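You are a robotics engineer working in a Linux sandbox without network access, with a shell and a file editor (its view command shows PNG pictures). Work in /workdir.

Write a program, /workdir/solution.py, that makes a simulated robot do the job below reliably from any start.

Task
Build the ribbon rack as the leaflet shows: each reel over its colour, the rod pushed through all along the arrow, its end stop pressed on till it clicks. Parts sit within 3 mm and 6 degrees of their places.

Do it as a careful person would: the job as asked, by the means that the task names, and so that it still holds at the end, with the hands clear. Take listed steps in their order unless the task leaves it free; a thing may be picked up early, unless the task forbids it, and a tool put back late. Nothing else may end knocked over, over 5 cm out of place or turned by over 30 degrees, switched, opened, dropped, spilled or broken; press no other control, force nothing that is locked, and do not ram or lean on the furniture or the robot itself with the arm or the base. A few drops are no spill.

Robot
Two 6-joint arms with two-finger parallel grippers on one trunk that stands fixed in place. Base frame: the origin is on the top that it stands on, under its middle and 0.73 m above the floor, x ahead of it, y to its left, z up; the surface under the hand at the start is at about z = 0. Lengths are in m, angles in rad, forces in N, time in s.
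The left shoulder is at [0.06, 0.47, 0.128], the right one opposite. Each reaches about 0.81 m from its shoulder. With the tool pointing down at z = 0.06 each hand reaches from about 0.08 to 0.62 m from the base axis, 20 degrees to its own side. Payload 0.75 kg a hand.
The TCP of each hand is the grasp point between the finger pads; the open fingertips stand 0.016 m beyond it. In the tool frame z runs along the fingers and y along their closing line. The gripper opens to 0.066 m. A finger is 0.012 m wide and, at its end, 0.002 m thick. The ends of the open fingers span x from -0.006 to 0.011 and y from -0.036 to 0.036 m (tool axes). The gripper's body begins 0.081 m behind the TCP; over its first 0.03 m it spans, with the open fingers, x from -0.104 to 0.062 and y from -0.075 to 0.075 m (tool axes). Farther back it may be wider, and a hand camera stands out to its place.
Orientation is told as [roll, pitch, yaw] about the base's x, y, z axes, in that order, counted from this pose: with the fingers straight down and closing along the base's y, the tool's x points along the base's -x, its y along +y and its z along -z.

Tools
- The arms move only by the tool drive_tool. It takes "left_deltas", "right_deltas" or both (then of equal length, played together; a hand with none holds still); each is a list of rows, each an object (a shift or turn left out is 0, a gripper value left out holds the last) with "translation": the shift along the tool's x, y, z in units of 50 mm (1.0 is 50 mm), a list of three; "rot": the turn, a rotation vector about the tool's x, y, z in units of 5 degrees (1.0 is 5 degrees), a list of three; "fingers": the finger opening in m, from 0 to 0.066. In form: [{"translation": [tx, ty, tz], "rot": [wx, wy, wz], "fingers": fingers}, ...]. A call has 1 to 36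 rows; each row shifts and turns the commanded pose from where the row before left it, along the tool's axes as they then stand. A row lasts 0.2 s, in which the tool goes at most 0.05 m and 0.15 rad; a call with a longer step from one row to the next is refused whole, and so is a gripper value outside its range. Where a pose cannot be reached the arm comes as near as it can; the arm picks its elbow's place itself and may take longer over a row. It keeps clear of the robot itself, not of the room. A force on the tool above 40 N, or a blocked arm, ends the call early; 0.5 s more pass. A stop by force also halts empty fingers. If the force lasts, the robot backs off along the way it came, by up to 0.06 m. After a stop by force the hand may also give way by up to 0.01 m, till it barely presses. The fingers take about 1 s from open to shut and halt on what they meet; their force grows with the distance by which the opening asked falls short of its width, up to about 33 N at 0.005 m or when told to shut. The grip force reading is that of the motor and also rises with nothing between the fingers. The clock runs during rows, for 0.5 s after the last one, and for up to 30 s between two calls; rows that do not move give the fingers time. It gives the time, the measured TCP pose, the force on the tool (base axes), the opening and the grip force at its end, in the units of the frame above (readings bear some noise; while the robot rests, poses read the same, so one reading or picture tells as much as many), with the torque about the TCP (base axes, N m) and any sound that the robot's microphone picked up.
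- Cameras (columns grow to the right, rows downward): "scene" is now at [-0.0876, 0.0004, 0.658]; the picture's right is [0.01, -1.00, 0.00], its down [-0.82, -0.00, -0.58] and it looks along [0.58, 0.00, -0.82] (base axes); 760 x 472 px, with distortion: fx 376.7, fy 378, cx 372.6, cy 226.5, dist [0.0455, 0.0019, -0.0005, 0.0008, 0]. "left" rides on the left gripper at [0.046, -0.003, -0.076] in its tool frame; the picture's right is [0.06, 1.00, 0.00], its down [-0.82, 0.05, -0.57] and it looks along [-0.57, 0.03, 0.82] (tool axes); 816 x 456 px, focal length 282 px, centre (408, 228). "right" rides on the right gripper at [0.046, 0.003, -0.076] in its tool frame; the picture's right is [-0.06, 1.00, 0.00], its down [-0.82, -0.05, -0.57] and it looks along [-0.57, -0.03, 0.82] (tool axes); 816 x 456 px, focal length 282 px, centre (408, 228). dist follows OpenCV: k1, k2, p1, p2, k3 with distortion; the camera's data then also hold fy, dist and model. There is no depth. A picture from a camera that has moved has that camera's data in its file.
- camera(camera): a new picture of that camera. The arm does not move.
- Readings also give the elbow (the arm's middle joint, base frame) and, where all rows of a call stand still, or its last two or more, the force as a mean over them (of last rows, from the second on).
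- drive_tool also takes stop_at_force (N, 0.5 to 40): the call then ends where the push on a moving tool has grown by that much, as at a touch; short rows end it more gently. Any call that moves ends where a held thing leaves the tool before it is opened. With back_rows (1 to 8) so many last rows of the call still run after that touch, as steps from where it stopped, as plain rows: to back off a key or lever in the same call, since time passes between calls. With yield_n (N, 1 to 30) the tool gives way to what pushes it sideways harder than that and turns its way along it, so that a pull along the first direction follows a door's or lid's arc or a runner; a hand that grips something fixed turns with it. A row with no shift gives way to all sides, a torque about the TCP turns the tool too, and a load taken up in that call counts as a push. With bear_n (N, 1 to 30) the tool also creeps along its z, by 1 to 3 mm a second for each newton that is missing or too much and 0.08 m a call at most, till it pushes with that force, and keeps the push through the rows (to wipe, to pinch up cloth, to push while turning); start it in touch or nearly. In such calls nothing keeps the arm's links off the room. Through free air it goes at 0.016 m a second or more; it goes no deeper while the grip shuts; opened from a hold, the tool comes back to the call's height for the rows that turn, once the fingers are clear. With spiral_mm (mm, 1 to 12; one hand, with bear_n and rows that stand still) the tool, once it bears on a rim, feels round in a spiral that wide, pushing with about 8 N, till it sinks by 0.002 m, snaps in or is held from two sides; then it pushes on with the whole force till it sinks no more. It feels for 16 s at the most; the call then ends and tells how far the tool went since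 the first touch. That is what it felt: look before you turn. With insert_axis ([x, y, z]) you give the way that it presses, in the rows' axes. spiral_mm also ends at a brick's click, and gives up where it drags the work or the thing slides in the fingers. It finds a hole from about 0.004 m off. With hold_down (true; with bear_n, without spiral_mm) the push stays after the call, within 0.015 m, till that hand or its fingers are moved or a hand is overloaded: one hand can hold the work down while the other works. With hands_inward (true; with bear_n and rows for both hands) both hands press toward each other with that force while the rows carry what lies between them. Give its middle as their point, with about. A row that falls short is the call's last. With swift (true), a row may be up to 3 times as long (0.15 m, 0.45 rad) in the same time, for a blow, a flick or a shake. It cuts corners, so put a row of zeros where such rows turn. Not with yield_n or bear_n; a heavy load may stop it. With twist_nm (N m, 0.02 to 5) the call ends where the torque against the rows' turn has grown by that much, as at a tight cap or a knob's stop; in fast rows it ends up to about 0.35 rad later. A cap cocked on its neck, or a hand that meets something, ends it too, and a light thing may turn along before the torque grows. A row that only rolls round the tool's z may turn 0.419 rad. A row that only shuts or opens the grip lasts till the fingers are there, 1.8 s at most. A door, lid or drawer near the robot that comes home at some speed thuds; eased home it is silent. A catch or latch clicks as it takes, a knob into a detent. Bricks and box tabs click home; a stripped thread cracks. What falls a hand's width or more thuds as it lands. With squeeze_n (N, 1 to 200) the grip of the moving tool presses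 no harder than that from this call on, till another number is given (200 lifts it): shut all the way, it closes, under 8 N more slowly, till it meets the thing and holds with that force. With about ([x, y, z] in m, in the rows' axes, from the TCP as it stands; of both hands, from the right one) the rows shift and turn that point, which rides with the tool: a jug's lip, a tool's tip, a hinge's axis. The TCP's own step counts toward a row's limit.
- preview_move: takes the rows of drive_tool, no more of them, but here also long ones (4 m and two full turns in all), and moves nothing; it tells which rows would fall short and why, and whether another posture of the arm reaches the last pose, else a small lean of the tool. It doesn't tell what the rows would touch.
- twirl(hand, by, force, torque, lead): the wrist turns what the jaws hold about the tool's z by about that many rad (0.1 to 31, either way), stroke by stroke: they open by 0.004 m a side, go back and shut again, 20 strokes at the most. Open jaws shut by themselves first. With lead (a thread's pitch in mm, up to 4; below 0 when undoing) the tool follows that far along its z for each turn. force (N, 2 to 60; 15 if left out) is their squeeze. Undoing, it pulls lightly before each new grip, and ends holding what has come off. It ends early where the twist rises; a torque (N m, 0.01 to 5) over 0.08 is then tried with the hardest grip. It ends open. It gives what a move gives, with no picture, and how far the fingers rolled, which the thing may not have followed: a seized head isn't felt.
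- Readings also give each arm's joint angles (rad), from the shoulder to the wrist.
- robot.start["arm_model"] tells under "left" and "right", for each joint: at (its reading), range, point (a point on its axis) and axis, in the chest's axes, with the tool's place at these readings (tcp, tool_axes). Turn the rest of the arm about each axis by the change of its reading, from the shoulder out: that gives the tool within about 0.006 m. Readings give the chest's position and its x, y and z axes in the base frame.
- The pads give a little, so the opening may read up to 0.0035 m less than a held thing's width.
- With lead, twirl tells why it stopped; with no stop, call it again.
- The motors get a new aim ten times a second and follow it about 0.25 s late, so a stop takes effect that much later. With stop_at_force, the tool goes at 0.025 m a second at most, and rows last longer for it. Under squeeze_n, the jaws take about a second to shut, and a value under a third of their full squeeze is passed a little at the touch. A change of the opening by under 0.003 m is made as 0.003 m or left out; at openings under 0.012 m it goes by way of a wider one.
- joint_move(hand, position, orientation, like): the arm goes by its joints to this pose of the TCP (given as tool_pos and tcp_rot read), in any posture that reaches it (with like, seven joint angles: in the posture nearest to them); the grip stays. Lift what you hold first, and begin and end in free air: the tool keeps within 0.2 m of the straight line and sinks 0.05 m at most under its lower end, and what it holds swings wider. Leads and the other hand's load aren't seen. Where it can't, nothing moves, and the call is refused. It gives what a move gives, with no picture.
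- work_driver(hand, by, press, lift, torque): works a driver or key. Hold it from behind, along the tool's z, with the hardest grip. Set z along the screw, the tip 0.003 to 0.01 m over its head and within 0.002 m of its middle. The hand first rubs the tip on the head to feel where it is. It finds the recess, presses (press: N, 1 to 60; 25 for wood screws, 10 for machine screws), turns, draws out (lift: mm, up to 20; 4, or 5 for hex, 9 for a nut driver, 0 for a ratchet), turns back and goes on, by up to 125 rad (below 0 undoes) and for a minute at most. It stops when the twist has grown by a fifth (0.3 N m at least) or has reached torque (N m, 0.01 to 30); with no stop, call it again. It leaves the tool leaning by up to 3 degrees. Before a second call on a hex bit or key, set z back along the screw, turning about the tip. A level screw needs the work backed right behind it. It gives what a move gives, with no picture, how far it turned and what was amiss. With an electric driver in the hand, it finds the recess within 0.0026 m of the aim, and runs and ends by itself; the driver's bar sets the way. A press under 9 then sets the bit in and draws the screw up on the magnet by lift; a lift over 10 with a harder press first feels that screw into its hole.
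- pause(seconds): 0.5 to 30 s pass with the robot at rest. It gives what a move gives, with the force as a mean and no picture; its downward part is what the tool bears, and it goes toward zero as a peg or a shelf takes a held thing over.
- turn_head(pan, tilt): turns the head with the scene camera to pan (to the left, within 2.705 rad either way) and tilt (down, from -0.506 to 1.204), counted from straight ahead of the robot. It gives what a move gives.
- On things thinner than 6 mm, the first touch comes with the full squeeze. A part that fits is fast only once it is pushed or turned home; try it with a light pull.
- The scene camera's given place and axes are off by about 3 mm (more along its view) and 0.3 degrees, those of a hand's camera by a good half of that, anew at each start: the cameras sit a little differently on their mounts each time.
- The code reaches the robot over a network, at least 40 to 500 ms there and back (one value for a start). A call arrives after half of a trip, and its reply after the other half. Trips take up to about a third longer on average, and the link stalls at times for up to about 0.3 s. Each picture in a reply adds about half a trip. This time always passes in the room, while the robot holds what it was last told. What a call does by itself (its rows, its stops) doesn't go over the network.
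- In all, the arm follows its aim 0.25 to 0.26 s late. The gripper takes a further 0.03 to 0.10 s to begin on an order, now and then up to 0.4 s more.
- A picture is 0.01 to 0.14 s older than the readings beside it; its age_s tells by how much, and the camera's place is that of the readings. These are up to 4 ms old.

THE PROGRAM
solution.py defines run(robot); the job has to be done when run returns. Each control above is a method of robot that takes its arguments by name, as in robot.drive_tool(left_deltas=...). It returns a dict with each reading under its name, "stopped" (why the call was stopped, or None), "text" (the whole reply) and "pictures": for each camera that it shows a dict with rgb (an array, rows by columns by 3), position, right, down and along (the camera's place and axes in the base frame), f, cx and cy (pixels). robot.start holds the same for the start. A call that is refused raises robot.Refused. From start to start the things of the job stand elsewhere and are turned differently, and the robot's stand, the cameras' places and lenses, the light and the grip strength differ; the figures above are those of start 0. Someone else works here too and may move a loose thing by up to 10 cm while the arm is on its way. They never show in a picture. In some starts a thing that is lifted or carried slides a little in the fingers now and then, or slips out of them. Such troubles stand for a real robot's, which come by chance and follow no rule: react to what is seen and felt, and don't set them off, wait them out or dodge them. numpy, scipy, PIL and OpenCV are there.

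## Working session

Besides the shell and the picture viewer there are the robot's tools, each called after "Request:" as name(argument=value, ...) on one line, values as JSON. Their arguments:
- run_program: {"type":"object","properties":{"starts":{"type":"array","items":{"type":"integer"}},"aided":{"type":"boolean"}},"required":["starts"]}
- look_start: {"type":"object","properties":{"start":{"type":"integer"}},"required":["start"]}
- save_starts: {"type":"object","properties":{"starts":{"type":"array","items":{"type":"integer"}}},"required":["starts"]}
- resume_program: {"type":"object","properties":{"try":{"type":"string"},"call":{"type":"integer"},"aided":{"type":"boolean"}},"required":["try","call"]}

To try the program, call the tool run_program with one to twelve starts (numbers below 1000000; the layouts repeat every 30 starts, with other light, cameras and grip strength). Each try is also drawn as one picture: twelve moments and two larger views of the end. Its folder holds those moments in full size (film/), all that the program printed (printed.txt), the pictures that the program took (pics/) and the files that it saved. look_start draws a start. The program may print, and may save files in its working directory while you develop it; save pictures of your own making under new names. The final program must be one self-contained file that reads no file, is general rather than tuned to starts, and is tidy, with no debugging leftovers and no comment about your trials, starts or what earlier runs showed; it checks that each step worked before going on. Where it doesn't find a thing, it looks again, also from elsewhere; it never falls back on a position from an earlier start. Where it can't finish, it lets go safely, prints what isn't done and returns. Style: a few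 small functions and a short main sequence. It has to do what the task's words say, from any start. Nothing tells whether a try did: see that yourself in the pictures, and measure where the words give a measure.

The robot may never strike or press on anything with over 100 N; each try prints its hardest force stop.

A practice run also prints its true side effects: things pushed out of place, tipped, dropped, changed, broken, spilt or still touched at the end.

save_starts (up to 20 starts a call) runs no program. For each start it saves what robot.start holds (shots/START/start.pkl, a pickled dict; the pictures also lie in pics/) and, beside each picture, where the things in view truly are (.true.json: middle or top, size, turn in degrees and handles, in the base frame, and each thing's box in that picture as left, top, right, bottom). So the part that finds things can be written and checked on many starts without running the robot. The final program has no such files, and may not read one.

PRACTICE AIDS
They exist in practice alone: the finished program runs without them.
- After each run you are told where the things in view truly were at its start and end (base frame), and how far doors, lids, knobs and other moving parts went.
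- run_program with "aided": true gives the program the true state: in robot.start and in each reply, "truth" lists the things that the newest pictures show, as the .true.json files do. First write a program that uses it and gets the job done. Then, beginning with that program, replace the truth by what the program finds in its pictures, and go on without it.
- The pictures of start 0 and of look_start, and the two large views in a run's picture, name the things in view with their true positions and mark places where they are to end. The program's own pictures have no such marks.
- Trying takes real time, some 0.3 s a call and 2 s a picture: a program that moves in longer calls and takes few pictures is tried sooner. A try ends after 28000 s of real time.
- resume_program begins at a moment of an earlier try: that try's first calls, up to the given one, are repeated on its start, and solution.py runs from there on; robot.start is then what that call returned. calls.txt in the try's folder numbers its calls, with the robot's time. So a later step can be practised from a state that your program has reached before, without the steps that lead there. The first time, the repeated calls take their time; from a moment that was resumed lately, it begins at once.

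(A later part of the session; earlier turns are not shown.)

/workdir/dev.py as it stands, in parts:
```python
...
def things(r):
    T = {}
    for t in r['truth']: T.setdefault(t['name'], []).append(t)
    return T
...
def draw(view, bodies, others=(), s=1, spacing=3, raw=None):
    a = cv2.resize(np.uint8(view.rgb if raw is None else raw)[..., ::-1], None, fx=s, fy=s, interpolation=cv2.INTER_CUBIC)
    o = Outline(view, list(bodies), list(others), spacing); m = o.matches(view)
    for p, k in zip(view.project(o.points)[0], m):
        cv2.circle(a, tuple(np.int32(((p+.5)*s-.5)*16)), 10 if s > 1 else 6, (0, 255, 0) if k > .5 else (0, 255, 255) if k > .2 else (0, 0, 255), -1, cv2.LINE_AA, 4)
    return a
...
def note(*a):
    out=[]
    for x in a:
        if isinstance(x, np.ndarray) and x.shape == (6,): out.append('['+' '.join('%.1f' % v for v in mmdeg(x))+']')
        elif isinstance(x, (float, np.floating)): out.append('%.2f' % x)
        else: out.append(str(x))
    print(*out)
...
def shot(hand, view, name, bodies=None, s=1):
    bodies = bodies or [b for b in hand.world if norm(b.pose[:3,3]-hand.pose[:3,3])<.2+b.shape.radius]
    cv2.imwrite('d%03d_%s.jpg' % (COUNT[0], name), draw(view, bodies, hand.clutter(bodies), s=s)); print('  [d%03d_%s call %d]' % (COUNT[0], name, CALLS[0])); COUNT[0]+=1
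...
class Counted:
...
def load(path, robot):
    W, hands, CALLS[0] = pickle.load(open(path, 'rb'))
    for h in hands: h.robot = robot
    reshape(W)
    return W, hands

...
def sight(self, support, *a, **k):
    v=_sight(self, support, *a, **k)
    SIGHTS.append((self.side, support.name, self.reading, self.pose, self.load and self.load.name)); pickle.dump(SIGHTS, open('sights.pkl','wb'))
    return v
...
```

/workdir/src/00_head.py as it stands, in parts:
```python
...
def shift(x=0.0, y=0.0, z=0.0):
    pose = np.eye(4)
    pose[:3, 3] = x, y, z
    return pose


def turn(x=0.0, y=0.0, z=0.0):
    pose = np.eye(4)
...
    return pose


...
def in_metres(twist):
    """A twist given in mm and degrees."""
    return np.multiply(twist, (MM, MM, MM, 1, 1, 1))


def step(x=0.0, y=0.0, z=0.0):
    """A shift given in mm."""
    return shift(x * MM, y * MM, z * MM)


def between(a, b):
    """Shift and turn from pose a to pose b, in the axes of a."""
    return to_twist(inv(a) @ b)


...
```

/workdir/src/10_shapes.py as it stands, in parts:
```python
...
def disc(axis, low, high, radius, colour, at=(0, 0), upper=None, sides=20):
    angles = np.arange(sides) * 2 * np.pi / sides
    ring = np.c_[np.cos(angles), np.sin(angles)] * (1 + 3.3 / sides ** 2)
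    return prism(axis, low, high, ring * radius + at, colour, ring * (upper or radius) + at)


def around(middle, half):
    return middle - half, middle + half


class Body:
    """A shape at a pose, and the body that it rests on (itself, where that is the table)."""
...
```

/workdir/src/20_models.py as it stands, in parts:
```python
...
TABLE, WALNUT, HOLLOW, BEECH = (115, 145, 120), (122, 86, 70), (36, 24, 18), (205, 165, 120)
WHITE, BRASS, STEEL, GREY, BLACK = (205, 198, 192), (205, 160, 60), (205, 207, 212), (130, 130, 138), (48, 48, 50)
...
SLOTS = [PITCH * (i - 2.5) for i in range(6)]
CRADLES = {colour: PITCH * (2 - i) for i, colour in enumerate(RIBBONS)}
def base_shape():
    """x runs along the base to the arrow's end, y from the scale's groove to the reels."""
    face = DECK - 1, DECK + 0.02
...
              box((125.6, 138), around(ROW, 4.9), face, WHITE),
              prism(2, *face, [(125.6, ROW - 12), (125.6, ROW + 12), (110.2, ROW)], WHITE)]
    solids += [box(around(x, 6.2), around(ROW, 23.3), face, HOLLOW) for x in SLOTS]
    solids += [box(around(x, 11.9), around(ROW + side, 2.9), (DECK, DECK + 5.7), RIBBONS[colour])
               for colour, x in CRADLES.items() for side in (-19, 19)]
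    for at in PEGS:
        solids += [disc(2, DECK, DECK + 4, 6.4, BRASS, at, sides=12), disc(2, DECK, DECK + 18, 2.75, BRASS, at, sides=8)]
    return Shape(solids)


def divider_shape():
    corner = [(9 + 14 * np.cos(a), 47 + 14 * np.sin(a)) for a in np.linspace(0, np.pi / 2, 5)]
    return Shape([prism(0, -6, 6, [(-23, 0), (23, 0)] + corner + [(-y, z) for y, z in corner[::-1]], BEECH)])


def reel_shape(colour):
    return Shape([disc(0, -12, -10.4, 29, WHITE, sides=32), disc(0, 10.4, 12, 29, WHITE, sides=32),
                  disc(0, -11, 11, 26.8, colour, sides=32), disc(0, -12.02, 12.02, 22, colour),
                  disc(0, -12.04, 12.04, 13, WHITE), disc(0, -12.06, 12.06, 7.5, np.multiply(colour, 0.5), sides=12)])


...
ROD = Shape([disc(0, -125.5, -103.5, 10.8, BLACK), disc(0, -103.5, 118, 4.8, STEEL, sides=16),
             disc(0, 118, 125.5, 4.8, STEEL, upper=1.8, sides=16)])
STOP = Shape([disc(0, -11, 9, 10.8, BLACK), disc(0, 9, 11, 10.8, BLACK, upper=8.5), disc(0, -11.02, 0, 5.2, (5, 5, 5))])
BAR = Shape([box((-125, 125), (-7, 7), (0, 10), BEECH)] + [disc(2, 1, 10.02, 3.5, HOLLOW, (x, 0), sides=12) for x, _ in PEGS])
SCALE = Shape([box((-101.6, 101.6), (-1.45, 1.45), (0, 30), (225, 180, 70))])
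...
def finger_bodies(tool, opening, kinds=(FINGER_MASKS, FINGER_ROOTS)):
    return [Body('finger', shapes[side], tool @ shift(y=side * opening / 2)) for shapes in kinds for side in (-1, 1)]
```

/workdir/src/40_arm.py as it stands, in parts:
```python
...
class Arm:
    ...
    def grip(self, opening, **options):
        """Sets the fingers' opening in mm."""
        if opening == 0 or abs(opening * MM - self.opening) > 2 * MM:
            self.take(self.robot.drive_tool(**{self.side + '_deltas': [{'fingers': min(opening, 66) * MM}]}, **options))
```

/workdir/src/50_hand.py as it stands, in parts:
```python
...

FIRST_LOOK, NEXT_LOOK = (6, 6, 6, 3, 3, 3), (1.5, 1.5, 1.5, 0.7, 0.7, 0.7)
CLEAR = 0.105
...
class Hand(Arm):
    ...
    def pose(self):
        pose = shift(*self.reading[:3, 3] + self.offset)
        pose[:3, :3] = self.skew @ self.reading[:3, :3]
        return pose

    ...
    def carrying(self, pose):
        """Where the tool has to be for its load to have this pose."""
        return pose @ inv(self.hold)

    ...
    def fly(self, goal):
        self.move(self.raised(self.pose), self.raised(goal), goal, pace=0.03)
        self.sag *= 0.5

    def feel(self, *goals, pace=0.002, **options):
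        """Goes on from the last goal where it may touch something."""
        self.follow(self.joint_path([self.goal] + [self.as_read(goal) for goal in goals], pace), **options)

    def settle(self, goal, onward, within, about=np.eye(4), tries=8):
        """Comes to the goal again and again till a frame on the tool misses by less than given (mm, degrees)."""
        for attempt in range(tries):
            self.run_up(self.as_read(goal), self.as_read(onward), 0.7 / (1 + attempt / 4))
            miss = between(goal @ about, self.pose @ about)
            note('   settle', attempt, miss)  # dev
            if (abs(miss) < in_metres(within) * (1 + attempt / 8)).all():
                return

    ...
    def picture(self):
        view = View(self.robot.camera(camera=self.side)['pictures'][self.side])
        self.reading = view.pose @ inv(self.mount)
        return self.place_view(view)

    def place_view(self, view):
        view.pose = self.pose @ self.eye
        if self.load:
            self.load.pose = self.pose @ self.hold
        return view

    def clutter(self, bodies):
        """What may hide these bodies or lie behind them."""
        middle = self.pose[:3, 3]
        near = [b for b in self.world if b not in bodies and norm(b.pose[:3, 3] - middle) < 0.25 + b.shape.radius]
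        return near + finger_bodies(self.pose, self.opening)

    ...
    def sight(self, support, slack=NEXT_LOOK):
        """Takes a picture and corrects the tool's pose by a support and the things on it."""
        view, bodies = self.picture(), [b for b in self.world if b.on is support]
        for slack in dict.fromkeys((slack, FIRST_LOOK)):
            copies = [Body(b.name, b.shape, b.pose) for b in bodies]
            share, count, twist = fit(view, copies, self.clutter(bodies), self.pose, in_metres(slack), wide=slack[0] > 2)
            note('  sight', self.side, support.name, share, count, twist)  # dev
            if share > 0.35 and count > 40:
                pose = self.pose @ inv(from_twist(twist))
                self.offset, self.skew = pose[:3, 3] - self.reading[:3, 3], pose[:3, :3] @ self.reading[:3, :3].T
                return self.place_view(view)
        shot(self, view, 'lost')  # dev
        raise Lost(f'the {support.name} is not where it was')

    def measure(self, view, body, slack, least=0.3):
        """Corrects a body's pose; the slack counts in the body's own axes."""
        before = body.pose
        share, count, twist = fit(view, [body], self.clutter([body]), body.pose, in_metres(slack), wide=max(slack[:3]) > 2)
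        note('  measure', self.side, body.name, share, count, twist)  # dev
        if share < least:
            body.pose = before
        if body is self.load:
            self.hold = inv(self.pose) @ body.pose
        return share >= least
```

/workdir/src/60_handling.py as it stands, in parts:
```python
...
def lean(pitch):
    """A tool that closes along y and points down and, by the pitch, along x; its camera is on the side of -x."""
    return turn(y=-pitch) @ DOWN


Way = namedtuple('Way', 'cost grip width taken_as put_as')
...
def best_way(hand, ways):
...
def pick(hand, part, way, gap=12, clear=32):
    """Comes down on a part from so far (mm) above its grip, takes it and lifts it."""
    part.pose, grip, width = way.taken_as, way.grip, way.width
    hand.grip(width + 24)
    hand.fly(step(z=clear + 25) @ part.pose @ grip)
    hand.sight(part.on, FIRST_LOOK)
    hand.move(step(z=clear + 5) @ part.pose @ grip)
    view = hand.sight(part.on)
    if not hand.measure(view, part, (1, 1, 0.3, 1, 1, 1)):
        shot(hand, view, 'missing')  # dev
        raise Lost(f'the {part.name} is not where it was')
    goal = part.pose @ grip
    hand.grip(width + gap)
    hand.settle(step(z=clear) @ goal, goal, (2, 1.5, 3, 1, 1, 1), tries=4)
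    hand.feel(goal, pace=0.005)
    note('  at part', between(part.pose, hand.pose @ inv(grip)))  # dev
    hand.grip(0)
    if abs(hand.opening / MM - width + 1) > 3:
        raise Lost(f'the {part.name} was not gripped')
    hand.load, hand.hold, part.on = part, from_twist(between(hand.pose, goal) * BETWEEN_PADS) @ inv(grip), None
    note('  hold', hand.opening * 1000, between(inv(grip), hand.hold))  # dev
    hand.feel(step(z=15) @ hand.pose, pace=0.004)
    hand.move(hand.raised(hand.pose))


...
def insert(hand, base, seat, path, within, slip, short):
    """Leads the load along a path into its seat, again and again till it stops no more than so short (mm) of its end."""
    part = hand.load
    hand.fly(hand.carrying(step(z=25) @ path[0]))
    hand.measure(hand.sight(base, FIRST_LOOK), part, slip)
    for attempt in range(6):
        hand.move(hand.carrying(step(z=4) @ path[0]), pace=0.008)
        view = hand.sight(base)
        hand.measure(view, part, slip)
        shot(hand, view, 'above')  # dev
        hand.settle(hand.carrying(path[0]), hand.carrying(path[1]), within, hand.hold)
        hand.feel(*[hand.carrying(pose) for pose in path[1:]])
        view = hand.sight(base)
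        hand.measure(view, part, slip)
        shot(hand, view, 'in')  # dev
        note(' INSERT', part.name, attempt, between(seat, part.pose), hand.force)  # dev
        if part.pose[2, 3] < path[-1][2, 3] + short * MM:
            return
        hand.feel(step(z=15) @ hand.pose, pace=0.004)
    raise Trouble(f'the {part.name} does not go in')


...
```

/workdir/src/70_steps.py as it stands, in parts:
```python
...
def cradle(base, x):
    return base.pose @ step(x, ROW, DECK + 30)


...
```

View /workdir/v/a.png

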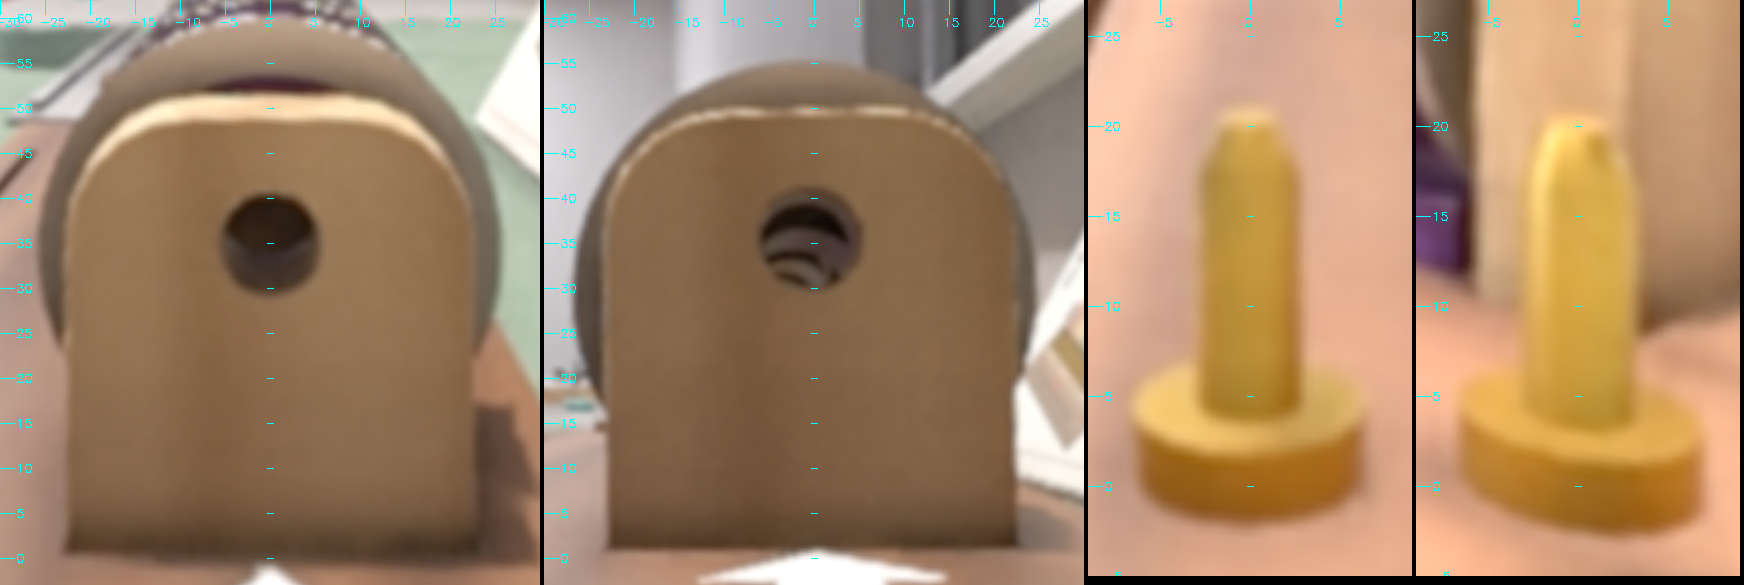

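```bash
cd /workdir; python - <<'E'
s=open('src/10_shapes.py').read()
s=s.replace('''def around(''','''def spots(half, radius, colour, at=(0, 0), sides=20):
    """Round marks on the two faces of a part that is twice so thick along x."""
    return [disc(0, *around(side * half, 0.02), radius, colour, at, sides=sides) for side in (-1, 1)]


def around(''')
open('src/10_shapes.py','w').write(s)
s=open('src/20_models.py').read()
s=s.replace("""disc(2, DECK, DECK + 18, 2.75, BRASS, at, sides=8)]""","""disc(2, DECK, DECK + 17, 2.75, BRASS, at, sides=8),
                   disc(2, DECK + 17, DECK + 20.3, 2.75, BRASS, at, upper=1.5, sides=8)]""")
s=s.replace("""corner[::-1]], BEECH)])""","""corner[::-1]], BEECH),
                  *spots(6, 5.7, (90, 68, 52), (0, 47), sides=12)])""")
s=s.replace("""disc(0, -12.02, 12.02, 22, colour),
                  disc(0, -12.04, 12.04, 13, WHITE), disc(0, -12.06, 12.06, 7.5, np.multiply(colour, 0.5), sides=12)])""","""*spots(12, 22, colour), *spots(12.02, 13, WHITE)])""")
s=s.replace("disc(0, -11.02, 0, 5.2, (5, 5, 5))","disc(0, -11.02, -10.9, 5.2, (5, 5, 5))").replace("disc(2, 1, 10.02, 3.5","disc(2, 9.9, 10.02, 3.5")
s=s.replace("SLOTS = [","AXLE = DECK + 34.7\nSLOTS = [")
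open('src/20_models.py','w').write(s)
s=open('src/50_hand.py').read()
s=s.replace("(6, 6, 6, 3, 3, 3)","(8, 8, 7, 3, 3, 3)").replace("share > 0.35 and","share > 0.3 and")
s=s.replace('''        """Corrects a body's pose; the slack counts in the body's own axes."""
        before = body.pose
        share, count, twist = fit(view, [body], self.clutter([body]), body.pose, in_metres(slack), wide=max(slack[:3]) > 2)''','''        """Corrects a body's pose. The slack counts in the body's axes; a load turns about the fingers."""
        before = body.pose
        pivot = before @ shift(*inv(self.hold)[:3, 3]) if body is self.load else before
        share, count, twist = fit(view, [body], self.clutter([body]), pivot, in_metres(slack), wide=max(slack) > 2)''')
s=s.replace('''    def settle(''','''    def sink(self, goal, pace=0.002):
        """Goes down to a goal, and aims up to 6 mm lower where the hand stays above it. Returns that allowance."""
        extra = 0
        for _ in range(3):
            self.feel(shift(z=-extra) @ goal, pace=pace)
            short = self.pose[2, 3] - goal[2, 3]
            if short < 1.2 * MM or extra > 5 * MM:
                break
            extra = min(extra + short, 6 * MM)
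        return shift(z=-extra)

    def settle(''')
open('src/50_hand.py','w').write(s)
s=open('src/60_handling.py').read()
s=s.replace("""        hand.feel(*[hand.carrying(pose) for pose in path[1:]])
""","""        lower = hand.sink(hand.carrying(path[1]))
        if path[2:]:
            hand.feel(*[lower @ hand.carrying(pose) for pose in path[2:]])
""")
s=s.replace("    hand.feel(goal, pace=0.005)\n","    hand.sink(goal, pace=0.005)\n")
open('src/60_handling.py','w').write(s)
s=open('src/70_steps.py').read()
s=s.replace("DECK + 30)","DECK + 29.3)").replace("(52, 3)","(52, 3.5)")
open('src/70_steps.py','w').write(s)
E
cat > src/75_rod.py <<'E'


# ---------------------------------------------------------------- rod and end stop

HEAD = -114.5


def rod_seat(base):
    return base.pose @ step(2.8, ROW, AXLE) @ turn(z=180)


def round_ways(pose, seat, at, width, pitches, rolls=(0, -15, 15, -30, 30, -42, 42)):
    """Grips across a round part that lies along x; about its own axis it may be taken at any angle."""
    return [Way(abs(pitch - pitches[0]) / 8 + abs(roll) / 10, step(at) @ lean(pitch) @ step(z=-5), width, pose @ turn(x=roll), seat)
            for pitch in pitches for roll in rolls]
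E
cat > solution.py <<'E'
import sys; sys.path.insert(0,'/workdir')
from dev import *
def run(robot):
    robot = Counted(robot); t0 = time.time()
    W, hands = load('/workdir/runs/026_start19/reels.state', robot); base = W['base']; L, R = hands; rod = W['rod']
    seat = rod_seat(base)
    def observe(name):
        v = L.sight(base, FIRST_LOOK); R.place_view(R.picture()); 
        c = Body('rod', ROD, rod.pose); o = L.clutter([rod]) + finger_bodies(R.pose, R.opening)
        sh, n, tw = fit(v, [c], o, c.pose, in_metres((2,.3,4,.01,4,.1)))
        note('   SIDE', name, sh, n, between(seat, c.pose), 'own', between(seat, rod.pose)); cv2.imwrite('s_%s.jpg' % name, draw(v, [c], o))
    way = best_way(R, round_ways(rod.pose, seat @ step(-240), HEAD, 21.6, (30, 20, 40)))
    pick(R, rod, way, clear=25)
    L.grip(66); L.fly(base.pose @ step(90, -70, 110) @ turn(z=45) @ lean(35))
    R.fly(R.carrying(seat @ step(-200, 0, 60)))
    for k in range(3):
        v = R.picture(); R.measure(v, rod, (.5, .3, .5, .01, 4, .5)); shot(R, v, 'held'); observe('held%d' % k)
        print(things(robot.camera(camera='scene')).get('reel rod'), R.opening, R.reply['right_finger_force'], R.force)
        robot.pause(seconds=10)
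E
```

```text
(no output)
```

Request:
resume_program(try="026_start19", call=455, aided=true)

```text
start 19: the program crashed; ended at 756 s after 8 calls; force stops 0; side effects: none; picture: runs/028_start19/film.png
truly, at the start (base frame, m): rack base middle [0.394, -0.017, 0.021], turned -97.0 degrees; divider middle [0.131, 0.359, 0.037], turned -63.0 degrees; divider middle [0.151, 0.32, 0.037], turned -63.0 degrees; divider middle [0.171, 0.281, 0.037], turned -63.0 degrees; divider middle [0.191, 0.242, 0.037], turned -63.0 degrees; divider middle [0.211, 0.203, 0.037], turned -63.0 degrees; divider middle [0.232, 0.164, 0.037], turned -63.0 degrees; red ribbon reel middle [0.382, 0.307, 0.034], turned -9.0 degrees; yellow ribbon reel middle [0.409, 0.47, 0.034], turned -9.0 degrees; green ribbon reel middle [0.373, 0.253, 0.034], turned -9.0 degrees; blue ribbon reel middle [0.391, 0.361, 0.034], turned -9.0 degrees; purple ribbon reel middle [0.4, 0.416, 0.034], turned -9.0 degrees; reel rod middle [0.177, -0.313, 0.025], turned 16.0 degrees; guide bar middle [0.38, -0.305, 0.005], turned -62.0 degrees; brass inch scale middle [0.247, -0.038, 0.019], turned -69.0 degrees; black end stop middle [0.225, -0.298, 0.016], turned -164.0 degrees
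truly, at the end (base frame, m): rack base middle [0.394, -0.017, 0.021], turned -97.0 degrees; divider middle [0.425, 0.08, 0.041], turned 83.0 degrees; divider middle [0.419, 0.04, 0.041], turned 83.0 degrees; divider middle [0.415, 0.001, 0.041], turned -98.0 degrees; divider middle [0.409, -0.039, 0.041], turned -98.0 degrees; divider middle [0.404, -0.078, 0.041], turned -97.0 degrees; divider middle [0.399, -0.118, 0.041], turned -97.0 degrees; red ribbon reel middle [0.422, 0.06, 0.051], turned 172.0 degrees; yellow ribbon reel middle [0.417, 0.022, 0.051], turned 173.0 degrees; green ribbon reel middle [0.412, -0.017, 0.051], turned 173.0 degrees; blue ribbon reel middle [0.407, -0.058, 0.051], turned 173.0 degrees; purple ribbon reel middle [0.402, -0.098, 0.051], turned 173.0 degrees; reel rod middle [0.178, -0.306, 0.028], turned 10.0 degrees; guide bar middle [0.38, -0.305, 0.005], turned -62.0 degrees; brass inch scale middle [0.247, -0.038, 0.019], turned -69.0 degrees; black end stop middle [0.225, -0.298, 0.016], turned -164.0 degrees
 WAY right 11.80 4.20 21.60 [-4.0, 24.0, 122.0, 16.0, 82.0, -107.0] [-1.0, 12.0, 117.0, 38.0, 53.0, -108.0]
  sight right rod tray 0.64 256 [-14.3 1.6 0.4 1.8 -2.2 -2.6]
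  sight right rod tray 0.40 271 [-0.1 -0.3 -1.2 -0.0 -0.1 0.3]
  measure right rod 0.21 135 [0.1 -0.1 0.0 0.0 0.2 -0.3]
  [d000_missing call 463]
Traceback (most recent call last):
  File "solution.py", line 13, in run
    pick(R, rod, way, clear=25)
    ~~~~^^^^^^^^^^^^^^^^^^^^^^^
  File "/workdir/src/60_handling.py", line 44, in pick
    raise Lost(f'the {part.name} is not where it was')
dev.Lost: the rod is not where it was
```

```bash
cd /workdir; ls; wc -l src/*.py dev.py; cat src/00_head.py src/10_shapes.py src/20_models.py
```

```text
__pycache__
bundle.py
dev.py
full.py
mont.py
pics
runs
shots
solution.py
src
src_old
start0
t1.py
t10.py
t11.py
t12.py
t13.py
t14.py
t15.py
t16.py
t17.py
t18.py
t2.py
t3.py
t4.py
t5.py
t6.py
t7.py
t8.py
t9.py
v
xlib.py
zoom.py
   61 src/00_head.py
   76 src/10_shapes.py
   67 src/20_models.py
  206 src/30_vision.py
  130 src/40_arm.py
  129 src/50_hand.py
  105 src/60_handling.py
   77 src/70_steps.py
   15 src/75_rod.py
  111 dev.py
  977 total
"""Builds the ribbon rack: dividers, reels, rod, end stop, guide bar and scale.

Every thing has a small model of convex solids whose outline is fitted to the pictures.
The hands are steered by what their own cameras see of the held part and of its place.
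Lengths are in metres, angles in degrees, and poses are 4 x 4 matrices.
"""
from collections import namedtuple

import cv2
import numpy as np
from scipy.spatial.transform import Rotation

MM = 0.001


# ---------------------------------------------------------------- poses

def shift(x=0.0, y=0.0, z=0.0):
    pose = np.eye(4)
    pose[:3, 3] = x, y, z
    return pose


def turn(x=0.0, y=0.0, z=0.0):
    pose = np.eye(4)
    pose[:3, :3] = cv2.Rodrigues(np.radians([x, y, z]))[0]
    return pose


def from_twist(twist):
    return shift(*twist[:3]) @ turn(*twist[3:])


def to_twist(pose):
    return np.r_[pose[:3, 3], Rotation.from_matrix(pose[:3, :3]).as_rotvec(degrees=True)]


def in_metres(twist):
    """A twist given in mm and degrees."""
    return np.multiply(twist, (MM, MM, MM, 1, 1, 1))


def step(x=0.0, y=0.0, z=0.0):
    """A shift given in mm."""
    return shift(x * MM, y * MM, z * MM)


def between(a, b):
    """Shift and turn from pose a to pose b, in the axes of a."""
    return to_twist(inv(a) @ b)


def apply(pose, points):
    return np.asarray(points) @ pose[:3, :3].T + pose[:3, 3]


def heading(pose):
    return np.degrees(np.arctan2(pose[1, 0], pose[0, 0]))


inv, norm = np.linalg.inv, np.linalg.norm


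# ---------------------------------------------------------------- shapes

class Shape:
    """Convex solids, each given in mm as (first end polygon, second end polygon, colour)."""

    def __init__(self, solids):
        normals, offsets, ends, faces, owners, starts = [], [], [], [], [], []
        for index, (a, b, _) in enumerate(solids):
            a, b = np.array(a) * MM, np.array(b) * MM
            a2, b2, first, count = np.roll(a, -1, 0), np.roll(b, -1, 0), len(normals), len(a)
            normal = np.vstack([np.cross(b2 - a, b - a2), np.cross(a, a2).sum(0), np.cross(b, b2).sum(0)])
            normal /= norm(normal, axis=1, keepdims=True)
            on_face = np.vstack([a, a[0], b[0]])
            normal *= np.sign(((on_face - (a + b).mean(0) / 2) * normal).sum(1))[:, None]
            starts.append(first)
            normals += list(normal)
            offsets += list((normal * on_face).sum(1))
            for i in range(count):
                ends += [(a[i], b[i]), (a[i], a2[i]), (b[i], b2[i])]
                faces += [(first + i, first + other) for other in ((i - 1) % count, count, count + 1)]
                owners += [index] * 3
        self.normals, self.offsets, self.starts = np.float32(normals), np.float32(offsets), starts
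        self.ends, self.faces, self.owners = np.array(ends), np.array(faces), np.array(owners)
        self.colours = np.array([solid[2] for solid in solids], float)
        self.corners = self.ends[:, 0]
        self.radius = norm(self.ends, axis=2).max()

    def silhouette(self, eye):
        facing = self.normals @ eye > self.offsets
        rim = facing[self.faces[:, 0]] != facing[self.faces[:, 1]]
        return self.ends[rim], self.owners[rim]

    def cast(self, eye, rays):
        """Depth and index of the first solid on each ray."""
        depth, solid = np.full(len(rays), np.inf), np.zeros(len(rays), int)
        near = norm(np.cross(rays, eye), axis=1) < self.radius * norm(rays, axis=1)
        slope = np.float32(rays[near]) @ self.normals.T + np.float32(1e-12)
        cut = np.float32(self.offsets - self.normals @ eye) / slope
        enter = np.maximum.reduceat(np.where(slope < 0, cut, -np.inf), self.starts, axis=1)
        leave = np.minimum.reduceat(np.where(slope > 0, cut, np.inf), self.starts, axis=1)
        enter[(enter >= leave) | (enter < 0)] = np.inf
        depth[near], solid[near] = enter.min(1), enter.argmin(1)
        return depth, solid


def prism(axis, low, high, polygon, colour, upper=None):
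    ends = (polygon, low), (polygon if upper is None else upper, high)
    return (*(np.insert(np.array(p, float), axis, at, axis=1) for p, at in ends), colour)


def box(x, y, z, colour):
    return prism(2, *z, [(x[0], y[0]), (x[1], y[0]), (x[1], y[1]), (x[0], y[1])], colour)


def disc(axis, low, high, radius, colour, at=(0, 0), upper=None, sides=20):
    angles = np.arange(sides) * 2 * np.pi / sides
    ring = np.c_[np.cos(angles), np.sin(angles)] * (1 + 3.3 / sides ** 2)
    return prism(axis, low, high, ring * radius + at, colour, ring * (upper or radius) + at)


def spots(half, radius, colour, at=(0, 0), sides=20):
    """Round marks on the two faces of a part that is twice so thick along x."""
    return [disc(0, *around(side * half, 0.02), radius, colour, at, sides=sides) for side in (-1, 1)]


def around(middle, half):
    return middle - half, middle + half


class Body:
    """A shape at a pose, and the body that it rests on (itself, where that is the table)."""

    def __init__(self, name, shape, pose, on=None):
        self.name, self.shape, self.pose, self.on = name, shape, pose, on or self


# ---------------------------------------------------------------- the things, in mm and RGB

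TABLE, WALNUT, HOLLOW, BEECH = (115, 145, 120), (122, 86, 70), (36, 24, 18), (205, 165, 120)
WHITE, BRASS, STEEL, GREY, BLACK = (205, 198, 192), (205, 160, 60), (205, 207, 212), (130, 130, 138), (48, 48, 50)
RIBBONS = {'purple': (140, 85, 160), 'blue': (70, 100, 170), 'green': (75, 140, 88),
           'yellow': (230, 185, 60), 'red': (190, 58, 62)}
UNKNOWN = (np.nan,) * 3

DECK, ROW, PITCH, GROOVE, PEGS = 22, 18, 40, -48, ((-115, -28), (115, -28))
AXLE = DECK + 34.7
SLOTS = [PITCH * (i - 2.5) for i in range(6)]
CRADLES = {colour: PITCH * (2 - i) for i, colour in enumerate(RIBBONS)}


def base_shape():
    """x runs along the base to the arrow's end, y from the scale's groove to the reels."""
    face = DECK - 1, DECK + 0.02
    solids = [box((-139.5, 139.5), (-57.8, 57.8), (DECK - 16, DECK), WALNUT), box((-102.2, 102.2), around(GROOVE, 1.85), face, HOLLOW),
              box((125.6, 138), around(ROW, 4.9), face, WHITE),
              prism(2, *face, [(125.6, ROW - 12), (125.6, ROW + 12), (110.2, ROW)], WHITE)]
    solids += [box(around(x, 6.2), around(ROW, 23.3), face, HOLLOW) for x in SLOTS]
    solids += [box(around(x, 11.9), around(ROW + side, 2.9), (DECK, DECK + 5.7), RIBBONS[colour])
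               for colour, x in CRADLES.items() for side in (-19, 19)]
    for at in PEGS:
        solids += [disc(2, DECK, DECK + 4, 6.4, BRASS, at, sides=12), disc(2, DECK, DECK + 17, 2.75, BRASS, at, sides=8),
                   disc(2, DECK + 17, DECK + 20.3, 2.75, BRASS, at, upper=1.5, sides=8)]
    return Shape(solids)


def divider_shape():
    corner = [(9 + 14 * np.cos(a), 47 + 14 * np.sin(a)) for a in np.linspace(0, np.pi / 2, 5)]
    return Shape([prism(0, -6, 6, [(-23, 0), (23, 0)] + corner + [(-y, z) for y, z in corner[::-1]], BEECH),
                  *spots(6, 5.7, (90, 68, 52), (0, 47), sides=12)])


def reel_shape(colour):
    return Shape([disc(0, -12, -10.4, 29, WHITE, sides=32), disc(0, 10.4, 12, 29, WHITE, sides=32),
                  disc(0, -11, 11, 26.8, colour, sides=32), *spots(12, 22, colour), *spots(12.02, 13, WHITE)])


def finger_shape(side, tip, root, back, colour):
    """A tapering finger; tip and root are given as (least x, greatest x, thickness, z)."""
    ends = [[(x0, -back * side), (x1, -back * side), (x1, y * side), (x0, y * side)] for x0, x1, y, _ in (tip, root)]
    return prism(2, tip[3], root[3], ends[0], colour, ends[1])


BASE, DIVIDER = base_shape(), divider_shape()
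REELS = {name: reel_shape(colour) for name, colour in RIBBONS.items()}
ROD = Shape([disc(0, -125.5, -103.5, 10.8, BLACK), disc(0, -103.5, 118, 4.8, STEEL, sides=16),
             disc(0, 118, 125.5, 4.8, STEEL, upper=1.8, sides=16)])
STOP = Shape([disc(0, -11, 9, 10.8, BLACK), disc(0, 9, 11, 10.8, BLACK, upper=8.5), disc(0, -11.02, -10.9, 5.2, (5, 5, 5))])
BAR = Shape([box((-125, 125), (-7, 7), (0, 10), BEECH)] + [disc(2, 9.9, 10.02, 3.5, HOLLOW, (x, 0), sides=12) for x, _ in PEGS])
SCALE = Shape([box((-101.6, 101.6), (-1.45, 1.45), (0, 30), (225, 180, 70))])
DIVIDER_TRAY = Shape([box((-130, 130), (-32.2, 32.2), (0, 12.5), GREY)])
REEL_TRAY = Shape([box((-135, 135), (-30, 30), (0, 4.5), GREY)])
ROD_TRAY = Shape([box((-125, 126), (-66, 18), (0, 4.5), (150, 148, 155))])
SCALE_TRAY = Shape([box((-60, 60), (-16, 16), (0, 12), GREY)])
FINGERTIPS = {side: Shape([finger_shape(side, (-1.85, 8, 1.85, 15.7), (-7.9, 17, 11, -20.3), 0, BLACK)]) for side in (-1, 1)}
FINGER_ROOTS = {side: Shape([finger_shape(side, (-10, 19, 13, -18), (-14, 27, 19, -45), 1, UNKNOWN),
                             box((-14, 32), (-side, 24 * side), (-64, -45), UNKNOWN)]) for side in (-1, 1)}
FINGER_MASKS = {side: Shape([finger_shape(side, (-3, 9.2, 2.8, 17), (-9.5, 18.5, 12.5, -20), 0.6, UNKNOWN)]) for side in (-1, 1)}


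def finger_bodies(tool, opening, kinds=(FINGER_MASKS, FINGER_ROOTS)):
    return [Body('finger', shapes[side], tool @ shift(y=side * opening / 2)) for shapes in kinds for side in (-1, 1)]
```

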